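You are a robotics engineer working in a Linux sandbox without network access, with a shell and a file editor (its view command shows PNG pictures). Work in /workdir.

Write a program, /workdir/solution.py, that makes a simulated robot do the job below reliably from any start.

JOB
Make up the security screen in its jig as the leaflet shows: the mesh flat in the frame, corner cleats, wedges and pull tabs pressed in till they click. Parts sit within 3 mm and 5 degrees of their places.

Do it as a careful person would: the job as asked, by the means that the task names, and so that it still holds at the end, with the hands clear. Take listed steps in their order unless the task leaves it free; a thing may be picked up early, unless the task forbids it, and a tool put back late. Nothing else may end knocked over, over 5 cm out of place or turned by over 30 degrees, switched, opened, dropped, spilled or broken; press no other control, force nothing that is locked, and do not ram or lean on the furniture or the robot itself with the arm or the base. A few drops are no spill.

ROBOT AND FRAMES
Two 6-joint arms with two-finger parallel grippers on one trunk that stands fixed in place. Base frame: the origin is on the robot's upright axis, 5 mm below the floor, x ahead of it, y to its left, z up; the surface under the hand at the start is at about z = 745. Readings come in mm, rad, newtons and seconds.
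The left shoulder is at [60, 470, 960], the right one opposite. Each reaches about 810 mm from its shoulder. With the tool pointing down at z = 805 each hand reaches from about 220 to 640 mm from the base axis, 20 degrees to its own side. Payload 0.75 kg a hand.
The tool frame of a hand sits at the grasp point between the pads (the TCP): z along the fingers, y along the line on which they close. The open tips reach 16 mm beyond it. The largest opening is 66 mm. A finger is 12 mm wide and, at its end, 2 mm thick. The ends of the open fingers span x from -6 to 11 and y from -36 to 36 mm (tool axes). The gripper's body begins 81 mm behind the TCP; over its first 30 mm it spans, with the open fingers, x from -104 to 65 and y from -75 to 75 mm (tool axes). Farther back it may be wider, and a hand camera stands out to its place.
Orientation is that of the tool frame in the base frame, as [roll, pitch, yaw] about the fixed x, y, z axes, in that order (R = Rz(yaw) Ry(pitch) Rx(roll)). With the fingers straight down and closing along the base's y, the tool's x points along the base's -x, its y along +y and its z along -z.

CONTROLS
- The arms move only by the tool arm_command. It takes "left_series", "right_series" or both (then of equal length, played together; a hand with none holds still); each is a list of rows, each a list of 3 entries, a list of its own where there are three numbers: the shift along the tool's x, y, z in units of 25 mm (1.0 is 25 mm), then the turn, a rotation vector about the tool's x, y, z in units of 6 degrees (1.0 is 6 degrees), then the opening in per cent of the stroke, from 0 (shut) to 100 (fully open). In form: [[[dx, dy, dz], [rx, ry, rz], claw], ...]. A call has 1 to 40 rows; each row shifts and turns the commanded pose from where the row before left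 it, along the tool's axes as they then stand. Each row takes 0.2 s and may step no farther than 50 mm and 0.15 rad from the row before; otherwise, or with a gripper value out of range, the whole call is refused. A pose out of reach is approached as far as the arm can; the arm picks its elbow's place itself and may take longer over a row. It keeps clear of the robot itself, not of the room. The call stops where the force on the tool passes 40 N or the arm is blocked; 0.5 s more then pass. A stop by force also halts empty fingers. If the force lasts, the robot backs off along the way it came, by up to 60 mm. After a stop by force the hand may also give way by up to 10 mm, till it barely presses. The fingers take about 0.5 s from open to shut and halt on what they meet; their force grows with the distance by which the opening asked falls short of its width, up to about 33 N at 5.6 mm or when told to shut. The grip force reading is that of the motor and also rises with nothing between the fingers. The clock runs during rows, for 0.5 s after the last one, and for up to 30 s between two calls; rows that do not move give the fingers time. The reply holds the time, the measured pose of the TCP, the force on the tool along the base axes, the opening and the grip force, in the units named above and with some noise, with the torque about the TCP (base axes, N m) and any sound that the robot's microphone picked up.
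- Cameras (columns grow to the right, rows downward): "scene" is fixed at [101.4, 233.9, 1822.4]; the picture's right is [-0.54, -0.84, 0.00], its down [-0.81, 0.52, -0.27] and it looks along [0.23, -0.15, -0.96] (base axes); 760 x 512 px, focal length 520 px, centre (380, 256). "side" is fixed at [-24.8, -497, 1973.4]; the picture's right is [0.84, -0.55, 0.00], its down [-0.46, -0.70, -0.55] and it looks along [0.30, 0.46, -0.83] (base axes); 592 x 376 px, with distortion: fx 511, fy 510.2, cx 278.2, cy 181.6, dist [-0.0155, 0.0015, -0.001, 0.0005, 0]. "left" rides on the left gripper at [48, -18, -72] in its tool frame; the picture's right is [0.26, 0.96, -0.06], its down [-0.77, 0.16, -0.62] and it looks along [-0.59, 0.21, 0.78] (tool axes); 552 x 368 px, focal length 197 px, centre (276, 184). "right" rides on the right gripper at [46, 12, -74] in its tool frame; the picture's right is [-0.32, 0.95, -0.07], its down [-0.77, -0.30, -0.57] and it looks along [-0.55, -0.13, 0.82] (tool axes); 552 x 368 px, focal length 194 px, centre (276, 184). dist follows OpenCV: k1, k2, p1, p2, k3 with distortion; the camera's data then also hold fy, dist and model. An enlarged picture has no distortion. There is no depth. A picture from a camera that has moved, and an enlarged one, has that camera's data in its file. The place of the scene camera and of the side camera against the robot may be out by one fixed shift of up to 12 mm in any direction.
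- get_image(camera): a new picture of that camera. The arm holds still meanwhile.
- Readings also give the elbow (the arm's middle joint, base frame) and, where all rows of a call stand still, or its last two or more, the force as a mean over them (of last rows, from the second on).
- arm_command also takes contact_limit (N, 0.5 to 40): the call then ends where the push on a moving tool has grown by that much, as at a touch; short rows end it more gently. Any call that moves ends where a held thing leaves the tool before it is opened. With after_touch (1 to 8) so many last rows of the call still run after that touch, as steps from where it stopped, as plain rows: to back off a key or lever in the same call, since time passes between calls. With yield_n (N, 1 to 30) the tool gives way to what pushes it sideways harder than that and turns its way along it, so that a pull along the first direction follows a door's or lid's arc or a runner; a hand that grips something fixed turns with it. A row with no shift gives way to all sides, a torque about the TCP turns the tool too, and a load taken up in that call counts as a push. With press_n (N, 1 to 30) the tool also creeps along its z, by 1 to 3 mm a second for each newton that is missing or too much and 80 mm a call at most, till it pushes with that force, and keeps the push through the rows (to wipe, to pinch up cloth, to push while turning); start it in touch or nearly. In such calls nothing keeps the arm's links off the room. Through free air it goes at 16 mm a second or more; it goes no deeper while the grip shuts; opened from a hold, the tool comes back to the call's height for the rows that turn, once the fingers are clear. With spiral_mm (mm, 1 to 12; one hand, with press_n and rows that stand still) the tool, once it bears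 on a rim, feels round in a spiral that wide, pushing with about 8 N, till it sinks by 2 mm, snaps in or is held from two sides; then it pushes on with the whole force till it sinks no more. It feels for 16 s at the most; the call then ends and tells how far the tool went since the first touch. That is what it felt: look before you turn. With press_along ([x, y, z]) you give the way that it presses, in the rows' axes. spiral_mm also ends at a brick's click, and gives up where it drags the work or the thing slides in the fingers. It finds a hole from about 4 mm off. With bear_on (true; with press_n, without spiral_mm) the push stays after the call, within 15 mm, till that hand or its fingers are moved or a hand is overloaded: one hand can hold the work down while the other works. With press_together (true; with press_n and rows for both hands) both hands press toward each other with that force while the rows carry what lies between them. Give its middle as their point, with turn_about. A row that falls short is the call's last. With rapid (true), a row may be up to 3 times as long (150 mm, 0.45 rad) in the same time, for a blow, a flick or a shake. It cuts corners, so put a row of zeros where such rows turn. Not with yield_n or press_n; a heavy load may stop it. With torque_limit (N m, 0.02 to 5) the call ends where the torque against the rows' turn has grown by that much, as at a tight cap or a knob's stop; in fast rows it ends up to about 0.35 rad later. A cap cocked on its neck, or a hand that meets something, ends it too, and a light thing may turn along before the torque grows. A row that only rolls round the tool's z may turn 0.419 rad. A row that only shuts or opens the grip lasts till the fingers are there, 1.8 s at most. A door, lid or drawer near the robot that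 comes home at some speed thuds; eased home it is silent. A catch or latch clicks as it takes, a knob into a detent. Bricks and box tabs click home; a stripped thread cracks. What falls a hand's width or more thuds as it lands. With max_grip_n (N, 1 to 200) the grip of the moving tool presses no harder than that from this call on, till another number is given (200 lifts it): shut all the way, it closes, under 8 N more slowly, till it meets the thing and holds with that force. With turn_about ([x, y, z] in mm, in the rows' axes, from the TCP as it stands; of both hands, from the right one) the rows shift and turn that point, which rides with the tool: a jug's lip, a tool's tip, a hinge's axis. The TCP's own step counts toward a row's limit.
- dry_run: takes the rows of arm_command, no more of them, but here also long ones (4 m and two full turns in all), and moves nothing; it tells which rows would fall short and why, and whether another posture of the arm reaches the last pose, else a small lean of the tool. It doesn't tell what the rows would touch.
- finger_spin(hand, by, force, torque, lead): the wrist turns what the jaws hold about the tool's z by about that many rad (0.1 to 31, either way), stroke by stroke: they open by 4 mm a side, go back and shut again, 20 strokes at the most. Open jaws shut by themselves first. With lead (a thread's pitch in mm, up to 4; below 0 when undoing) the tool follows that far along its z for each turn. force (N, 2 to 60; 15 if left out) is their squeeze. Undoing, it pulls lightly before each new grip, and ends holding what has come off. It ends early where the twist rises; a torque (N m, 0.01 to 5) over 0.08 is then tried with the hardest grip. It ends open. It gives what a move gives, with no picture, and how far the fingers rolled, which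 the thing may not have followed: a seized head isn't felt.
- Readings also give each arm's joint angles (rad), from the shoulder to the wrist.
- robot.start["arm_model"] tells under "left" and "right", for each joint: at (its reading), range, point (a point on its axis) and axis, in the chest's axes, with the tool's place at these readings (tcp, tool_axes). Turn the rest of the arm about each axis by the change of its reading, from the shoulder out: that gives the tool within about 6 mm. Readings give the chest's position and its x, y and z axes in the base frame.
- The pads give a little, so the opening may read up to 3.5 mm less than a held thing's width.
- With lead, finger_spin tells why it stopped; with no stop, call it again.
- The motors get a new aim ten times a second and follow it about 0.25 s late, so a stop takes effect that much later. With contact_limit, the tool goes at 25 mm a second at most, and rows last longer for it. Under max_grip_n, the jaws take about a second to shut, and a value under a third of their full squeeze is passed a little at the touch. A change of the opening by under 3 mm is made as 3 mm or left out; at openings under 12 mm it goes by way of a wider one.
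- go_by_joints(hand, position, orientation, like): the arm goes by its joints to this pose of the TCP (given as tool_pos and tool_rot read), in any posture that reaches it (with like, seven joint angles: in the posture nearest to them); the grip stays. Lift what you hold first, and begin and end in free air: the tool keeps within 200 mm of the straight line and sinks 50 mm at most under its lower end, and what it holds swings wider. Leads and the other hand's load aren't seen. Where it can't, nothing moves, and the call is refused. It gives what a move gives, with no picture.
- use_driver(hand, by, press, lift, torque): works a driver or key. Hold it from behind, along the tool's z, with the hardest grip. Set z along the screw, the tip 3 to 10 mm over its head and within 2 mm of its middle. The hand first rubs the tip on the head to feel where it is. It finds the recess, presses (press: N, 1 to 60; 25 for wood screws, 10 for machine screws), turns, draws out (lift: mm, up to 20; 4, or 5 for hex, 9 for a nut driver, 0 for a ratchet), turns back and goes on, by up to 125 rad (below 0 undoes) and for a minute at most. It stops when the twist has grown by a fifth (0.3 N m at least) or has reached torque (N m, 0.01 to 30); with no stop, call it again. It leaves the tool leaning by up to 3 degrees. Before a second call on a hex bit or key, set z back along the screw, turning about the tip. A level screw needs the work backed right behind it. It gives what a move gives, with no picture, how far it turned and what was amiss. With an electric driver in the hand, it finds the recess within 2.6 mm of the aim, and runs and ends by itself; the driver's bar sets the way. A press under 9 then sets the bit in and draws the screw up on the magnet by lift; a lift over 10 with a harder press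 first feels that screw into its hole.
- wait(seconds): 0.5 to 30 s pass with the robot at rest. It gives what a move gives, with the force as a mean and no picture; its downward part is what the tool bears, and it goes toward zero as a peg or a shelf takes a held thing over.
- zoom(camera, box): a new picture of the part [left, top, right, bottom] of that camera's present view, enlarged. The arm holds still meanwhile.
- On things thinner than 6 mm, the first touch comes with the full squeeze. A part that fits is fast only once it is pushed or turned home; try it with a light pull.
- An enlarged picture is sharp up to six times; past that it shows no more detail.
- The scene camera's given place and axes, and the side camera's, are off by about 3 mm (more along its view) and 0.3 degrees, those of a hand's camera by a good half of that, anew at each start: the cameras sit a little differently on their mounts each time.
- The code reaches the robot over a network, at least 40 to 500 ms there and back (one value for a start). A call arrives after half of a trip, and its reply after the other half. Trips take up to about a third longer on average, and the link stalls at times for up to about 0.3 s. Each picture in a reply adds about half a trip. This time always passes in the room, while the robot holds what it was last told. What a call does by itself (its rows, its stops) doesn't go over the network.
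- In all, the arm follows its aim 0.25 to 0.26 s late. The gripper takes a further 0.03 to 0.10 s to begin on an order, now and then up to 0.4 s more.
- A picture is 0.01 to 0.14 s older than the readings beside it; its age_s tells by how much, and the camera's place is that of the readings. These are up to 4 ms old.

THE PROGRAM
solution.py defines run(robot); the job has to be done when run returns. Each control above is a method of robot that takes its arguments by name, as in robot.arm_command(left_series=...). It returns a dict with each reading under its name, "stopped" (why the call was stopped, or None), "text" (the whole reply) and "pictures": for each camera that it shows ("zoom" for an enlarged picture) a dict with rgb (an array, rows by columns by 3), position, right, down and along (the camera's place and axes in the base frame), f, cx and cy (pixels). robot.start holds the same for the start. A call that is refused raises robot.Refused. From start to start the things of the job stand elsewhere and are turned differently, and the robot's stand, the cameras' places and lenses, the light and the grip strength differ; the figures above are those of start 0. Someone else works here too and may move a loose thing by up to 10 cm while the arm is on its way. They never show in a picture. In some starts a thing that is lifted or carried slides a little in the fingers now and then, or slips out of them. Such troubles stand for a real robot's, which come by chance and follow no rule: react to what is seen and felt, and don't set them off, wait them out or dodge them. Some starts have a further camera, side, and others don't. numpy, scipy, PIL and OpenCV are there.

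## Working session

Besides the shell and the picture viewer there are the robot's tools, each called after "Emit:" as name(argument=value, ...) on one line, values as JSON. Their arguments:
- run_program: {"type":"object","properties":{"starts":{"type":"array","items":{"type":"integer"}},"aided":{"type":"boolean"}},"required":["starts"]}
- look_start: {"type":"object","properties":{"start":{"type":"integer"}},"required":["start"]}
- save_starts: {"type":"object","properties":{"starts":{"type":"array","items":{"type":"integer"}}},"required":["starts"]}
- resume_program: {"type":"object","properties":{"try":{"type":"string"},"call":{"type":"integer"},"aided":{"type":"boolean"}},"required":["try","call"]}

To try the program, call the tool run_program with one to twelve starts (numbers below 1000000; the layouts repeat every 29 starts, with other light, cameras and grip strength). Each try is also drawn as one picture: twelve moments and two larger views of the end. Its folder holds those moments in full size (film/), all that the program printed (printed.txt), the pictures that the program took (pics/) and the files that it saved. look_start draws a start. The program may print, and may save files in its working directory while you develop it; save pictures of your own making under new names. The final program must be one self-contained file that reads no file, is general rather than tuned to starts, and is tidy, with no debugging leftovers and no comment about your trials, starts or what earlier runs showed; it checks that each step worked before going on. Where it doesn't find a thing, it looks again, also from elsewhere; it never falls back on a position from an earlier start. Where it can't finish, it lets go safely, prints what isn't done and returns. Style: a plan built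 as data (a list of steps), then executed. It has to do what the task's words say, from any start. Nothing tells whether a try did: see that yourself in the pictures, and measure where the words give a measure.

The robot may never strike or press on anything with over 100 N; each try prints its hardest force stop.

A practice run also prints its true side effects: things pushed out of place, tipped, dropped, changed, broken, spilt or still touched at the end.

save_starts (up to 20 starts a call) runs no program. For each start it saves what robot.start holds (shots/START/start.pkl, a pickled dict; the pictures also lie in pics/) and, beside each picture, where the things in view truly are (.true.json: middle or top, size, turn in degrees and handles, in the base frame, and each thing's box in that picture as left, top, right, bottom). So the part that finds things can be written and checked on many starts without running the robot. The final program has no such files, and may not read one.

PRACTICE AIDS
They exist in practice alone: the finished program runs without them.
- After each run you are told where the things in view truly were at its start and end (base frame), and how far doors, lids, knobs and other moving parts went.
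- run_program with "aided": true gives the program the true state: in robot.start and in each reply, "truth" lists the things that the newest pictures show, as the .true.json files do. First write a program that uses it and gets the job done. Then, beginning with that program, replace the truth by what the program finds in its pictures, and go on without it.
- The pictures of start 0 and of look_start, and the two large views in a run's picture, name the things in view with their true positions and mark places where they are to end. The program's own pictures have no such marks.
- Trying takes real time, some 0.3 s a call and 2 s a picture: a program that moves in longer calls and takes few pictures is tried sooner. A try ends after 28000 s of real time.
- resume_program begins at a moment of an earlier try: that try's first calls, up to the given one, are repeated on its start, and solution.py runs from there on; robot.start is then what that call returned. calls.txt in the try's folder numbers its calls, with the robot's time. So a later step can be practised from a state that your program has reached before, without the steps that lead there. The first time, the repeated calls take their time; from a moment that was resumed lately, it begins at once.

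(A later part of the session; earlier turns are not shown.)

View /tmp/a.png

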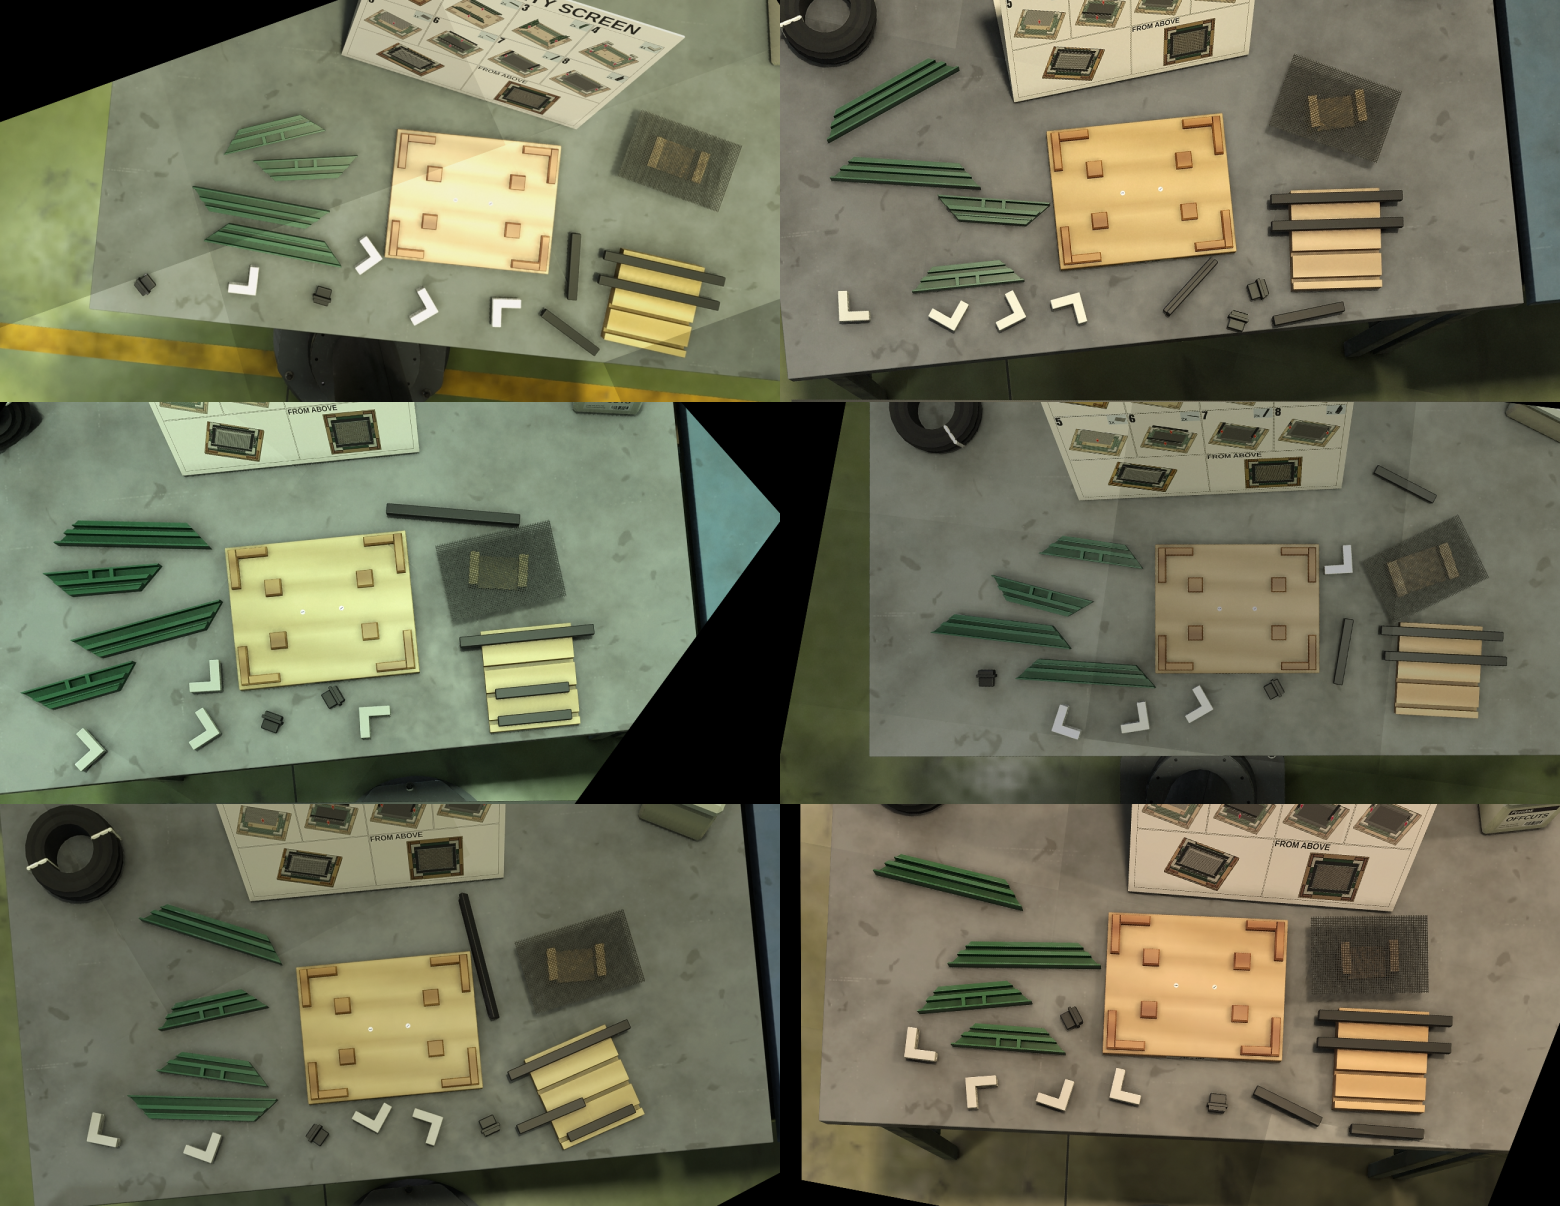

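```bash
cd /workdir && ls -R src dev tools | head -80 && cat src/a_geom.py src/b_shape.py
```

```text
dev:
dims.py
dims_bar.py
dims_fing.py
dims_jig.py
dims_rest.py
lib0.py

src:
a_geom.py
b_shape.py

tools:
common.py
mont.py
"""Makes up the small security screen in its jig, in the order of the leaflet.

Every part has a solid model.  The scene camera finds the jig and the loose parts; the hand cameras
match the same models' edges to steer the fingers onto a part and the held part into its seat.
Lengths are in mm, angles in rad, poses are 4 x 4 matrices.
"""
import itertools
from collections import namedtuple

import cv2
import numpy as np
from scipy.spatial import cKDTree
from scipy.spatial.transform import Rotation

DEG = np.pi / 180
X, Y, Z = np.eye(3)


class Trouble(Exception):
    """Something did not work out as it should."""


# ---------------------------------------------------------------- poses

def unit(v):
    return v / np.maximum(np.linalg.norm(v, axis=-1, keepdims=True), 1e-12)


def shift(x, y=None, z=None):
    pose = np.eye(4)
    pose[:3, 3] = x if y is None else (x, y, z)
    return pose


def turn(vector, about=None):
    """The turn by a rotation vector about a point."""
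    pose = np.eye(4)
    pose[:3, :3] = cv2.Rodrigues(np.asarray(vector, float))[0]
    if about is not None:
        pose[:3, 3] = about - pose[:3, :3] @ about
    return pose


def inv(pose):
    back = np.eye(4)
    back[:3, :3] = pose[:3, :3].T
    back[:3, 3] = -pose[:3, :3].T @ pose[:3, 3]
    return back


def apply(pose, points):
    return np.asarray(points, float) @ pose[:3, :3].T + pose[:3, 3]


def rotvec(pose):
    return Rotation.from_matrix(pose[:3, :3]).as_rotvec()


def twisted(pose, twist, about=None):
    """The pose shifted by twist[:3] and turned by twist[3:] about a point (its origin by default)."""
    return shift(twist[:3]) @ turn(twist[3:], pose[:3, 3] if about is None else about) @ pose


def twist_between(start, end, about=None):
    about = start[:3, 3] if about is None else about
    motion = end @ inv(start)
    return np.r_[apply(motion, about) - about, rotvec(motion)]


def wrap(angle):
    return (angle + np.pi) % (2 * np.pi) - np.pi


# ---------------------------------------------------------------- solid models

class Solid:
    """A convex body through rings of equally many points; its edges may be rounded."""

    def __init__(self, rings, rounding=0.0):
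        rings = np.array(rings, float)
        count, sides = rings.shape[:2]
        self.rings, self.rounding = rings, rounding
        self.corners = rings.reshape(-1, 3)
        self.middle = self.corners.mean(0)
        following = np.roll(rings, -1, 1)
        walls = np.cross(following[1:] - rings[:-1], rings[1:] - following[:-1]).reshape(-1, 3)
        lids = [np.cross(ring[1] - ring[0], ring[2] - ring[0]) for ring in (rings[0], rings[-1])]
        anchors = np.vstack([rings[:-1].reshape(-1, 3), rings[0, 0], rings[-1, 0]])
        normals = unit(np.vstack([walls, lids]))
        self.normals = normals * np.sign(((anchors - self.middle) * normals).sum(1))[:, None]
        self.offsets = (self.normals * anchors).sum(1)
        self.edges = []
        for level, i in itertools.product(range(count), range(sides)):
            below = (level - 1) * sides + i if level else -2
            above = level * sides + i if level < count - 1 else -1
            self.edges.append((rings[level, i], following[level, i], self.normals[below], self.normals[above]))
            if level < count - 1:
                beside = level * sides + (i - 1) % sides
                self.edges.append((rings[level, i], rings[level + 1, i], self.normals[beside], self.normals[above]))

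    def distance(self, points):
        """About how far the points lie outside the body; below zero inside."""
        return (points @ self.normals.T - self.offsets).max(-1)

    def hides(self, eye, points):
        """Which of the points the body hides from the eye."""
        room = self.offsets - 0.06 - 0.45 * self.rounding - self.normals @ eye
        rate = (points - eye) @ self.normals.T
        crossing = room / np.where(np.abs(rate) < 1e-9, 1e-9, rate)
        enters = np.where(rate <= -1e-9, crossing, 0).max(1)
        leaves = np.where(rate > -1e-9, crossing, 1).min(1)
        return np.maximum(enters, 0) < np.minimum(leaves, 1)


class Shape:
    """A union of solids, with points sampled along its true edges."""
    SPACING = 1.5

    def __init__(self, solids):
        self.solids = solids
        self.corners = np.vstack([solid.corners for solid in solids])
        self.low, self.high = self.corners.min(0), self.corners.max(0)
        self.middle = (self.low + self.high) / 2
        self.radius = np.linalg.norm(self.high - self.low) / 2
        rows = []
        for solid in solids:
            for a, b, first, second in solid.edges:
                count = max(1, round(np.linalg.norm(b - a) / self.SPACING))
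                points = a + np.outer((np.arange(count) + 0.5) / count, b - a)
                rest = np.r_[unit(b - a), first, second, solid.rounding]
                rows.append(np.c_[points, np.tile(rest, (count, 1))])
        rows = np.vstack(rows)
        across = np.cross(rows[:, 3:6], rows[:, 6:9])
        filled = sum(self.distance(rows[:, :3] + 0.15 * (np.cos(a) * rows[:, 6:9] + np.sin(a) * across)) < 0
                     for a in (np.arange(24) + 0.5) * np.pi / 12)
        rows = rows[(filled != 12) & (filled < 23)]
        self.points, self.tangents, self.first, self.second = np.split(rows[:, :12], 4, axis=1)
        self.rounding = rows[:, 12]
        self.rank = np.arange(len(rows)) * 0.6180339887 % 1

    def distance(self, points):
        return np.min([solid.distance(points) for solid in self.solids], axis=0)

    def hides(self, eye, points):
        hidden = np.zeros(len(points), bool)
        rays = points - eye
        rays = np.where(np.abs(rays) < 1e-9, 1e-9, rays)
        a, b = (self.low - eye) / rays, (self.high - eye) / rays
        near = np.flatnonzero(np.maximum(np.minimum(a, b).max(1), 0) < np.minimum(np.maximum(a, b).min(1), 1))
        for solid in self.solids:
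            if len(near):
                behind = solid.hides(eye, points[near])
                hidden[near[behind]] = True
                near = near[~behind]
        return hidden


def block(xs, ys, zs, rounding=0.0, top=None, foot=None):
    """A box; top and foot give the width and height of a chamfer there."""
    (x0, x1), (y0, y1), (z0, z1) = sorted(xs), sorted(ys), zs
    levels = [(z0, foot[0]), (z0 + foot[1], 0)] if foot else [(z0, 0)]
    levels += [(z1 - top[1], 0), (z1, top[0])] if top else [(z1, 0)]
    return Solid([[(x0 + d, y0 + d, z), (x1 - d, y0 + d, z), (x1 - d, y1 - d, z), (x0 + d, y1 - d, z)]
                  for z, d in levels], rounding)
```

```bash
cd /workdir && cat dev/lib0.py tools/common.py tools/mont.py && cat solution.py | head -120
```

```text
import numpy as np, time, pickle
from scipy.spatial.transform import Rotation as Ro
LOG=[]
def Rx(a): c,s=np.cos(a),np.sin(a); return np.array([[1,0,0],[0,c,-s],[0,s,c]])
def Ry(a): c,s=np.cos(a),np.sin(a); return np.array([[c,0,s],[0,1,0],[-s,0,c]])
def Rz(a): c,s=np.cos(a),np.sin(a); return np.array([[c,-s,0],[s,c,0],[0,0,1]])
rad=np.radians
D=np.diag([-1.,1,-1])
SH={'left':np.array([60,470,960.]),'right':np.array([60,-470,960.])}
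L1=305.85;A1=0.196;L2=300.;L3=199.75
def fk(h,q):
    R0=Rz(q[0]); e=SH[h]+R0@Ry(q[1]+A1)@[0,0,L1]; R2=R0@Ry(q[1]+q[2]); w=e+R2@[0,0,L2]
    R=R2@Rz(q[3])@Ry(q[4])@Rz(q[5]); return w+R@[0,0,L3],R
def ik(h,p,R):
    w=p-R[:,2]*L3-SH[h]; q0=np.arctan2(w[1],w[0]); r=np.hypot(w[0],w[1]); d=np.linalg.norm(w)
    b=np.arccos((d*d-L1*L1-L2*L2)/(2*L1*L2)); u=np.arctan2(r,w[2])-np.arctan2(L2*np.sin(b),L1+L2*np.cos(b))
    M=(Rz(q0)@Ry(u+b)).T@R
    return np.array([q0,u-A1,b+A1,np.arctan2(M[1,2],M[0,2]),np.arccos(M[2,2]),np.arctan2(M[2,1],-M[2,0])])
class B:
    def __init__(s,robot):
        s.r=robot; st=robot.start; s.last=st
        s.cmd={h:s.meas(h) for h in SH}; s.claw={h:100 for h in SH}
    def meas(s,h): return np.array(s.last[h+'_tool_pos']),Ro.from_euler('xyz',s.last[h+'_tool_rot']).as_matrix()
    def move(s,h,p,R,claw=None,tail=0,step=45,quiet=True,n=None,**kw):
        p0,R0=s.cmd[h]; p=np.array(p,float)
        if claw is not None: s.claw[h]=claw
        claw=s.claw[h]
        rv=Ro.from_matrix(R0.T@R).as_rotvec()
        n=n or int(max(1,np.ceil(np.linalg.norm(p-p0)/step),np.ceil(np.linalg.norm(rv)/0.145)))
        rows=[];Rc=R0
        for i in range(n):
            rows.append([list(Rc.T@(p-p0)/n/25),list(np.degrees(rv)/n/6),claw]); Rc=Rc@Ro.from_rotvec(rv/n).as_matrix()
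        rows+=[[[0,0,0],[0,0,0],claw]]*tail
        r=s.last=s.r.arm_command(**{h+'_series':rows},**kw)
        s.cmd[h]=(p,R)
        pm,Rm=s.meas(h)
        if not quiet or r['stopped']: print(h,'cmd',p.round(1),'err',(pm-p).round(1),np.degrees(Ro.from_matrix(Rm@R.T).as_rotvec()).round(1),'F',r[h+'_force'],r['stopped'])
        LOG.append(('move',h,p,R,{k:v for k,v in r.items() if k!='pictures'}))
        return r
    def zoom_at(s,c,X,k,ref=None):
        if ref is None: ref=s.r.get_image(camera=c)['pictures'][c]
        d=np.array(X)-ref['position']; z=d@ref['along']; u=ref['cx']+ref['f']*(d@ref['right'])/z; v=ref['cy']+ref['f']*(d@ref['down'])/z
        H,W=ref['rgb'].shape[:2]; w,hh=W/k/2,H/k/2
        u=np.clip(u,w,W-w); v=np.clip(v,hh,H-hh)
        return s.r.zoom(camera=c,box=[u-w,v-hh,u+w,v+hh])
import pickle,json,glob,os
import numpy as np, cv2
from PIL import Image
def loadpic(path):
    p=json.load(open(path.replace('.png','.json')))
    for k in ('position','right','down','along'): p[k]=np.array(p[k],float)
    p['rgb']=np.array(Image.open(path).convert('RGB'))
    return p
def truth(i):
    T={}
    for f in glob.glob(f'/workdir/shots/{i}/pics/*.true.json'):
        for t in json.load(open(f))['things']:
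            T[(t['name'],tuple(t['centre']))]=t
    return [T[k] for k in sorted(T)]
def proj(p,X):
    d=np.asarray(X,float)-p['position']
    z=d@p['along']
    return np.stack([p['cx']+p['f']*(d@p['right'])/z,p['cy']+p['f']*(d@p['down'])/z],-1)
def topview(p,z,x0,x1,y0,y1,res):
    xs=np.arange(x1,x0,-res);ys=np.arange(y1,y0,-res)
    X,Y=np.meshgrid(xs,ys,indexing='ij')
    uv=proj(p,np.stack([X,Y,np.full_like(X,z,dtype=float)],-1)).astype(np.float32)-0.5
    return cv2.remap(p['rgb'],uv[...,0],uv[...,1],cv2.INTER_LINEAR)
S8=[0,1,3,4,5,7,8,9,10,11,12,14]
def log8(i): return pickle.load(open(f'/workdir/runs/008_start{i}/log.pkl','rb'))
import sys,os
import numpy as np
from PIL import Image, ImageDraw
def mont(files,out,cols=2,scale=1.0,g=1.0):
    ims=[Image.open(f).convert('RGB') for f in files]
    if g!=1: ims=[Image.fromarray((255*(np.array(i)/255.)**g).astype('uint8')) for i in ims]
    ims=[i.resize((int(i.width*scale),int(i.height*scale)),Image.LANCZOS) for i in ims]
    w=max(i.width for i in ims);h=max(i.height for i in ims)
    W=Image.new('RGB',(w*cols,h*((len(ims)+cols-1)//cols)))
    d=ImageDraw.Draw(W)
    for j,im in enumerate(ims):
        W.paste(im,((j%cols)*w,(j//cols)*h)); d.text(((j%cols)*w+3,(j//cols)*h+3),files[j].split('/')[-1],fill=(255,255,0))
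    W.save(out)
if __name__=='__main__':
    mont(sys.argv[4:],sys.argv[1],int(sys.argv[2]),float(sys.argv[3]),float(os.environ.get('G',1)))
import numpy as np, time, pickle
from scipy.spatial.transform import Rotation as Ro
LOG=[]
def Rx(a): c,s=np.cos(a),np.sin(a); return np.array([[1,0,0],[0,c,-s],[0,s,c]])
def Ry(a): c,s=np.cos(a),np.sin(a); return np.array([[c,0,s],[0,1,0],[-s,0,c]])
def Rz(a): c,s=np.cos(a),np.sin(a); return np.array([[c,-s,0],[s,c,0],[0,0,1]])
rad=np.radians
D=np.diag([-1.,1,-1])
SH={'left':np.array([60,470,960.]),'right':np.array([60,-470,960.])}
L1=305.85;A1=0.196;L2=300.;L3=199.75
def fk(h,q):
    R0=Rz(q[0]); e=SH[h]+R0@Ry(q[1]+A1)@[0,0,L1]; R2=R0@Ry(q[1]+q[2]); w=e+R2@[0,0,L2]
    R=R2@Rz(q[3])@Ry(q[4])@Rz(q[5]); return w+R@[0,0,L3],R
def ik(h,p,R):
    w=p-R[:,2]*L3-SH[h]; q0=np.arctan2(w[1],w[0]); r=np.hypot(w[0],w[1]); d=np.linalg.norm(w)
    b=np.arccos((d*d-L1*L1-L2*L2)/(2*L1*L2)); u=np.arctan2(r,w[2])-np.arctan2(L2*np.sin(b),L1+L2*np.cos(b))
    M=(Rz(q0)@Ry(u+b)).T@R
    return np.array([q0,u-A1,b+A1,np.arctan2(M[1,2],M[0,2]),np.arccos(M[2,2]),np.arctan2(M[2,1],-M[2,0])])
class B:
    def __init__(s,robot):
        s.r=robot; st=robot.start; s.last=st
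        s.cmd={h:s.meas(h) for h in SH}; s.claw={h:100 for h in SH}
    def meas(s,h): return np.array(s.last[h+'_tool_pos']),Ro.from_euler('xyz',s.last[h+'_tool_rot']).as_matrix()
    def move(s,h,p,R,claw=None,tail=0,step=45,quiet=True,n=None,**kw):
        p0,R0=s.cmd[h]; p=np.array(p,float)
        if claw is not None: s.claw[h]=claw
        claw=s.claw[h]
        rv=Ro.from_matrix(R0.T@R).as_rotvec()
        n=n or int(max(1,np.ceil(np.linalg.norm(p-p0)/step),np.ceil(np.linalg.norm(rv)/0.145)))
        rows=[];Rc=R0
        for i in range(n):
            rows.append([list(Rc.T@(p-p0)/n/25),list(np.degrees(rv)/n/6),claw]); Rc=Rc@Ro.from_rotvec(rv/n).as_matrix()
        rows+=[[[0,0,0],[0,0,0],claw]]*tail
        r=s.last=s.r.arm_command(**{h+'_series':rows},**kw)
        s.cmd[h]=(p,R)
        pm,Rm=s.meas(h)
        if not quiet or r['stopped']: print(h,'cmd',p.round(1),'err',(pm-p).round(1),np.degrees(Ro.from_matrix(Rm@R.T).as_rotvec()).round(1),'F',r[h+'_force'],r['stopped'])
        LOG.append(('move',h,p,R,{k:v for k,v in r.items() if k!='pictures'}))
        return r
    def zoom_at(s,c,X,k,ref=None):
        if ref is None: ref=s.r.get_image(camera=c)['pictures'][c]
        d=np.array(X)-ref['position']; z=d@ref['along']; u=ref['cx']+ref['f']*(d@ref['right'])/z; v=ref['cy']+ref['f']*(d@ref['down'])/z
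        H,W=ref['rgb'].shape[:2]; w,hh=W/k/2,H/k/2
        u=np.clip(u,w,W-w); v=np.clip(v,hh,H-hh)
        return s.r.zoom(camera=c,box=[u-w,v-hh,u+w,v+hh])
def run(robot):
    b=B(robot)
    key=int(round(robot.start['pictures']['scene']['position'][0]))
    JJ={101:(452,110),292:(527,8),59:(490,85),-133:(440,70),113:(507,18),730:(513,-140),173:(505,75),108:(547,-45),-2:(525,50),189:(505,115),535:(505,-113),150:(510,13),227:(477,0),58:(497,15),197:(447,-100)}
    J=np.array(JJ[min(JJ,key=lambda k:abs(k-key))]+(757,),float)
    LOG.append(('start',{k:v for k,v in robot.start.items() if k!='pictures'}))
    def pic(c,tag):
        r=robot.get_image(camera=c); LOG.append(('pic',c,tag,{k:v for k,v in b.last.items() if k!='pictures'},r['pictures'][c],b.cmd.get(c),r.get('truth')))
    for h,sg in(('left',1),('right',-1)): b.move(h,[190,sg*660,1030],Rz(sg*0.9)@D)
    pic('scene','full')
    for j in range(3):
        for i in range(3):
            r=robot.zoom(camera='scene',box=[i*760/3,j*512/3,(i+1)*760/3,(j+1)*512/3]); LOG.append(('tile',r['pictures']['zoom']))
    rng=np.random.default_rng(key+500)
    for h,sg in(('left',1),('right',-1)):
        d=J-SH[h]; az=np.arctan2(d[1],d[0]); u=np.array([np.cos(az),np.sin(az),0])
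        b.move(h,[350,sg*400,950],D)
        b.move(h,J-u*150+[0,0,130],Rz(az)@Ry(-0.35)@D,tail=1); pic(h,'open')
        for c in (65,35,0,100):
            b.move(h,*b.cmd[h],claw=c,tail=2); pic(h,'open')
        k=0
        while k<(12 if key in(101,108,730) else 3):
            p=J+[rng.uniform(-110,70),rng.uniform(-130,130),rng.uniform(55,100)]
            R=Rz(az)@Ry(-rng.uniform(0,.6))@Rx(rng.uniform(-.3,.3))@Rz(rng.uniform(-1.5,1.5))@D
            with np.errstate(invalid='ignore'): q=ik(h,p,R)
            if not np.all(np.isfinite(q)) or q[1]>1.1: continue
            b.move(h,p,R,tail=1); pic(h,'jig'); k+=1
        b.move(h,[350,sg*400,950],D)
    pickle.dump(LOG,open('log.pkl','wb'))
```

```bash
cd /workdir && cat dev/dims.py; cat dev/dims_fing.py | head -70; ls start0/pics runs/008_start0/pics | head -60
```

```text
import sys; sys.path.insert(0,'/workdir/tools')
from common import loadpic,Image,glob
exec(open('/workdir/src/a_geom.py').read()+open('/workdir/src/b_shape.py').read().split('def jig_solids')[0])
from scipy.optimize import least_squares
np.set_printoptions(linewidth=200,suppress=True,precision=2)
def campose(p):
    T=np.eye(4); U,_,V=np.linalg.svd(np.c_[p['right'],p['down'],p['along']]); T[:3,:3]=U@V; T[:3,3]=p['position']; return T
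def pr(p,Pc): return np.c_[p['cx']-.5+p['f']*Pc[:,0]/Pc[:,2],p['cy']-.5+p['f']*Pc[:,1]/Pc[:,2]]
def edges(solids):
    return np.array([np.r_[a,b,n1,n2,s.rounding] for s in solids for a,b,n1,n2 in s.edges])
def pts(E,idx,t,eye):
    e=E[idx]; P=e[:,:3]+(e[:,3:6]-e[:,:3])*t[:,None]; T=unit(e[:,3:6]-e[:,:3]); n1,n2,r=e[:,6:9],e[:,9:12],e[:,12:13]
    ray=P-eye; sil=((ray*n1).sum(1)*(ray*n2).sum(1)<0)
    n=unit(np.cross(ray,T)); n*=np.sign((n*(n1+n2)).sum(1))[:,None]
    n=np.where(sil[:,None],n,unit(n1+n2))
    return P-r*(n1+n2)+r*n,T,sil,P
def measure(p,uv,n,L,sig):
    if 'img' not in p: p['img']=cv2.GaussianBlur(np.log(p['rgb'].astype(np.float32)+20),(0,0),0.7)
    ts=np.arange(-L-1,L+1.01,0.5); tg=np.c_[-n[:,1],n[:,0]]; prof=0
    for o in(-2,-1,0,1,2):
        Q=(uv+tg*o)[:,None]+ts[None,:,None]*n[:,None]; prof=prof+cv2.remap(p['img'],Q[...,0].astype('f4'),Q[...,1].astype('f4'),cv2.INTER_LINEAR,borderMode=cv2.BORDER_REPLICATE)/5
    g=np.linalg.norm(prof[:,2:]-prof[:,:-2],axis=2); ts=ts[1:-1]
    pk=(g[:,1:-1]>=g[:,:-2])&(g[:,1:-1]>g[:,2:])&(g[:,1:-1]>0.035)
    sc=pk*np.sqrt(g[:,1:-1])*np.exp(-ts[1:-1]**2/2/sig**2); k=sc.argmax(1); ok=sc.max(1)>0; i=np.arange(len(k))
    a,b,c=g[i,k],g[i,k+1],g[i,k+2]
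    return ts[k+1]+0.5*0.5*(a-c)/np.minimum(a-2*b+c,-1e-9)*ok,ok,b
def fitdims(make,par,sd,views,sched,out='/tmp/a.png',cols=3,g=0.6):
    # views: dict(p=pic,T=obj->cam,sd=(pos,rot), mask=fn)
    names=list(par); x0=np.array([par[k] for k in names],float); x=x0.copy(); sdv=np.array([sd.get(k,1.0) for k in names])
    for v in views: v['T0']=v['T'].copy()
    for sig,free in sched:
        S=make(**dict(zip(names,x))); E=edges(S); sh=Shape(S)
        dE=[edges(make(**dict(zip(names,x+1e-3*np.eye(len(x))[j])))) for j in range(len(x))]
        N=len(x)+6*len(views); H=np.zeros((N,N)); G=np.zeros(N)
        for vi,v in enumerate(views):
            p=v['p'];T=v['T'];eye=inv(T)[:3,3]; Hh,W=p['rgb'].shape[:2]
            la=np.linalg.norm(pr(p,apply(T,E[:,:3]))-pr(p,apply(T,E[:,3:6])),axis=1); ln=np.linalg.norm(E[:,:3]-E[:,3:6],axis=1)
            cnt=np.clip(la/5,0,150).astype(int); idx=np.repeat(np.arange(len(E)),cnt); t=np.concatenate([(np.arange(c)+.5)/c for c in cnt if c])
            P,Tn,sil,P0=pts(E,idx,t,eye)
            n1=E[idx,6:9];ac=np.cross(Tn,n1)
            filled=sum(sh.distance(P0+0.15*(np.cos(a)*n1+np.sin(a)*ac))<0 for a in (np.arange(24)+.5)*np.pi/12)
            Pc=apply(T,P);uv=pr(p,Pc)
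            ok=(filled!=12)&(filled<23)&~sh.hides(eye,P)&(Pc[:,2]>5)&(uv[:,0]>3)&(uv[:,0]<W-4)&(uv[:,1]>3)&(uv[:,1]<Hh-4)&(sil|(E[idx,12]==0))&(np.minimum(t,1-t)*ln[idx]>E[idx,12])
            if 'mask' in v: ok&=v['mask'](uv,P0)
            idx,t,P,Tn,Pc,uv=idx[ok],t[ok],P[ok],Tn[ok],Pc[ok],uv[ok]
            tg=unit(pr(p,apply(T,P+0.01*Tn))-uv);n=np.c_[-tg[:,1],tg[:,0]]
            d,ok,st=measure(p,uv,n,int(2.5*sig+1),sig)
            c=apply(T,sh.middle); J=np.zeros((len(d),N))
            for j in range(len(x)): J[:,j]=((pr(p,apply(T,pts(dE[j],idx,t,eye)[0]))-uv)*n).sum(1)/1e-3*free
            J[np.abs(J)>100]=0
            o=len(x)+6*vi
            for j in range(6): J[:,o+j]=((pr(p,apply(twisted(T,1e-5*np.eye(6)[j],c),P))-uv)*n).sum(1)/1e-5
            w=ok*np.minimum(1,st/0.15)/(1+(d/(0.5*sig))**2)**2*0.5
            H+=J.T@(J*w[:,None]);G+=J.T@(w*d)
            s=np.repeat(v['sd'],3);H[o:o+6,o:o+6]+=np.diag(1/s**2);G[o:o+6]-=twist_between(v['T0'],T,c)/s**2
            v.update(uv=uv,d=d,ok=ok,c=c)
        H[:len(x),:len(x)]+=np.diag(1/sdv**2);G[:len(x)]-=(x-x0)/sdv**2
        dx=np.linalg.solve(H,G);x+=dx[:len(x)]
        for vi,v in enumerate(views): v['T']=twisted(v['T'],dx[len(x)+6*vi:][:6],v['c'])
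    C=np.sqrt(np.diag(np.linalg.inv(H)))
    print(' '.join('%s=%.2f(%.2f)'%(k,a,c) for k,a,c in zip(names,x,C)))
    print('inl',[round(float(np.mean(v["ok"]&(abs(v["d"])<1))),2) for v in views])
    ims=[]
    for v in views:
        im=(255*(v['p']['rgb']/255.)**g).astype('uint8')
        for u,d,ok in zip(v['uv'],v['d'],v['ok']): cv2.circle(im,(int(u[0]*16),int(u[1]*16)),14,(0,255,255) if ok and abs(d)<1 else (255,0,0),-1,cv2.LINE_AA,4)
        ims.append(cv2.resize(im,(480,320),interpolation=cv2.INTER_AREA))
    while len(ims)%cols: ims.append(ims[0]*0)
    Image.fromarray(np.vstack([np.hstack(ims[k:k+cols]) for k in range(0,len(ims),cols)])).save(out)
    return dict(zip(names,x))
def pnp(p,obj,img,T0=None):
    K=np.array([[p['f'],0,p['cx']-.5],[0,p['f'],p['cy']-.5],[0,0,1]])
    ok,r,t=cv2.solvePnP(np.array(obj,float),np.array(img,float),K,None,flags=cv2.SOLVEPNP_SQPNP)
    return shift(t.ravel())@turn(r.ravel())
def aim(p,T,obj,img):
    # shift + small rotation so that obj points fall on img points
    c=apply(T,np.mean(obj,0))
    f=lambda x:np.r_[(pr(p,apply(twisted(T,x,c),np.array(obj,float)))-img).ravel()/2,x[:3]/15,x[3:]/0.06]
    return twisted(T,least_squares(f,np.zeros(6)).x,c)
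Z4=sorted(glob.glob('/workdir/runs/004_start0/pics/*zoom.png'))
exec(open('/workdir/dev/dims.py').read())
import pickle
def fing(zt,x0,x1,t0,g0,x2,x3,t1,g1,za,xa,xb,xc,w=0):
    S=[];zb=-30
    def at(z):
        k=(zt-z)/(zt-zb); return x0+k*(x2-x0),x1+k*(x3-x1),w+g0+k*(g1-g0),w+t0+k*(t1-t0)
    for s in(1,):
        def ring(z,lo=None,hi=None):
            a,b,c,d=at(z); a=a if lo is None else lo; b=b if hi is None else hi
            return [(a,s*c,z),(b,s*c,z),(b,s*d,z),(a,s*d,z)]
        S+=[Solid([ring(zt),ring(za)]),Solid([ring(za,hi=xa-.01),ring(zb,hi=xb)]),Solid([ring(za,lo=xa+.01),ring(zb,lo=xc)])]
    return S

from common import log8,S8
from scipy.sparse import lil_matrix
par=dict(zt=15,x0=-3.2,x1=7.2,t0=1.5,g0=0,x2=-11,x3=20.5,t1=15,g1=0,za=-6,xa=3,xb=-1,xc=10)
names=list(par);x=np.array([par[k] for k in names],float);x0=x.copy()
V=[];nc=0
for i in S8:
    L=log8(i)
    for h in('left','right'):
        for l in [l for l in L if l[0]=='pic' and l[1]==h and l[2]=='open'][:4]:
            s=l[3];p=l[4];T=shift(np.array(s[h+'_tool_pos']));T[:3,:3]=Rotation.from_euler('xyz',s[h+'_tool_rot']).as_matrix()
            V.append(dict(p=p,C=inv(T)@campose(p),w=s[h+'_grip_width']/2,c=nc))
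        nc+=1
print([v['w']*2 for v in V[:8]])
off=np.zeros((nc,3))
def both(x,w):
    S=fing(**dict(zip(names,x)));return [Solid((s.rings+[0,w,0])*[1,g,1]) for g in(1,-1) for s in S]
for sig,free in [(5,0)]*2+[(4,1)]*4+[(3,1)]*3+[(2,1)]*3+[(1.5,1)]*2:
    N=len(x)+3*nc;H=np.zeros((N,N));G=np.zeros(N);cache={}
    for v in V:
        w=round(v['w']*5)/5
        if w not in cache: cache[w]=(edges(both(x,w)),Shape(both(x,w)),[edges(both(x+1e-3*e,w)) for e in np.eye(len(x))])
        E,sh,dE=cache[w];p=v['p'];C=shift(off[v['c']])@v['C'];T=inv(C);eye=C[:3,3]
        cnt=(np.linalg.norm(E[:,:3]-E[:,3:6],axis=1)/1.2).astype(int);idx=np.repeat(np.arange(len(E)),cnt); t=np.concatenate([(np.arange(c)+.5)/c for c in cnt if c])
        P,Tn,sil,P0=pts(E,idx,t,eye);n1=E[idx,6:9];ac=np.cross(Tn,n1)
        filled=sum(sh.distance(P0+0.15*(np.cos(a)*n1+np.sin(a)*ac))<0 for a in (np.arange(24)+.5)*np.pi/12)
        ok=(filled<12)&~sh.hides(eye,P)&(P[:,2]>-24)&sil
        idx,t,P,Tn=idx[ok],t[ok],P[ok],Tn[ok];uv=pr(p,apply(T,P));tg=unit(pr(p,apply(T,P+.01*Tn))-uv);n=np.c_[-tg[:,1],tg[:,0]]
        d,ok,st=measure(p,uv,n,int(2.5*sig+1),sig);J=np.zeros((len(d),N))
        for j in range(len(x)): J[:,j]=((pr(p,apply(T,pts(dE[j],idx,t,eye)[0]))-uv)*n).sum(1)/1e-3*free
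        for j in range(3): J[:,len(x)+3*v['c']+j]=((pr(p,apply(T,P-1e-3*np.eye(3)[j]))-uv)*n).sum(1)/1e-3
        wt=ok*(st>0.15)/(1+(d/(.5*sig))**2)**2*.5;H+=J.T@(J*wt[:,None]);G+=J.T@(wt*d);v.update(uv=uv,d=d,ok=ok,T=T)
    H+=np.diag(np.r_[np.full(len(x),1/9),np.full(3*nc,1/1.2**2)]);G-=np.r_[(x-x0)/9,off.ravel()/1.2**2]
    dx=np.linalg.solve(H,G);x+=dx[:len(x)];off+=dx[len(x):].reshape(-1,3)
print(' '.join('%s=%.2f(%.2f)'%z for z in zip(names,x,np.sqrt(np.diag(np.linalg.inv(H))))));print(off.T)
# silhouette carving of the rest of the finger
g=np.stack(np.meshgrid(np.arange(-30,45,1.5),np.arange(0,45,1.5),np.arange(-85,-15,2.),indexing='ij'),-1);Q=g.reshape(-1,3);hit=np.zeros(len(Q));seen=np.zeros(len(Q))
for v in V:
    br=v['p']['rgb'].max(2)>120
    for s in(1,-1):
        Pc=apply(v['T'],(Q+[0,v['w'],0])*[1,s,1]);uv=np.round(pr(v['p'],Pc)).astype(int);ok=(Pc[:,2]>1)&(uv>=0).all(1)&(uv<[552,368]).all(1)
        hit[ok]+=br[uv[ok,1],uv[ok,0]];seen+=ok
occ=((hit<=0.03*seen)&(seen>5)).reshape(g.shape[:3])
for k in range(0,g.shape[2],2):
    o=occ[:,:,k];print(g[0,0,k,2],[ (float(g[0,j,0,1]),float(g[o[:,j],0,0,0].min()),float(g[o[:,j],0,0,0].max())) for j in(1,6,10,13,16,19) if o[:,j].any()])
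runs/008_start0/pics:
000_left.json
000_left.png
000_right.json
000_right.png
000_scene.json
000_scene.png
000_side.json
000_side.png
004_scene.json
004_scene.png
005_zoom.json
005_zoom.png
006_zoom.json
006_zoom.png
007_zoom.json
007_zoom.png
008_zoom.json
008_zoom.png
009_zoom.json
009_zoom.png
010_zoom.json
010_zoom.png
011_zoom.json
011_zoom.png
012_zoom.json
012_zoom.png
013_zoom.json
013_zoom.png
017_left.json
017_left.png
019_left.json
019_left.png
021_left.json
021_left.png
024_left.json
024_left.png
026_left.json
026_left.png
028_left.json
028_left.png
031_left.json
031_left.png
033_left.json
033_left.png
035_left.json
035_left.png
038_left.json
038_left.png
040_left.json
040_left.png
043_left.json
043_left.png
045_left.json
045_left.png
047_left.json
047_left.png
050_left.json
050_left.png
052_left.json
```

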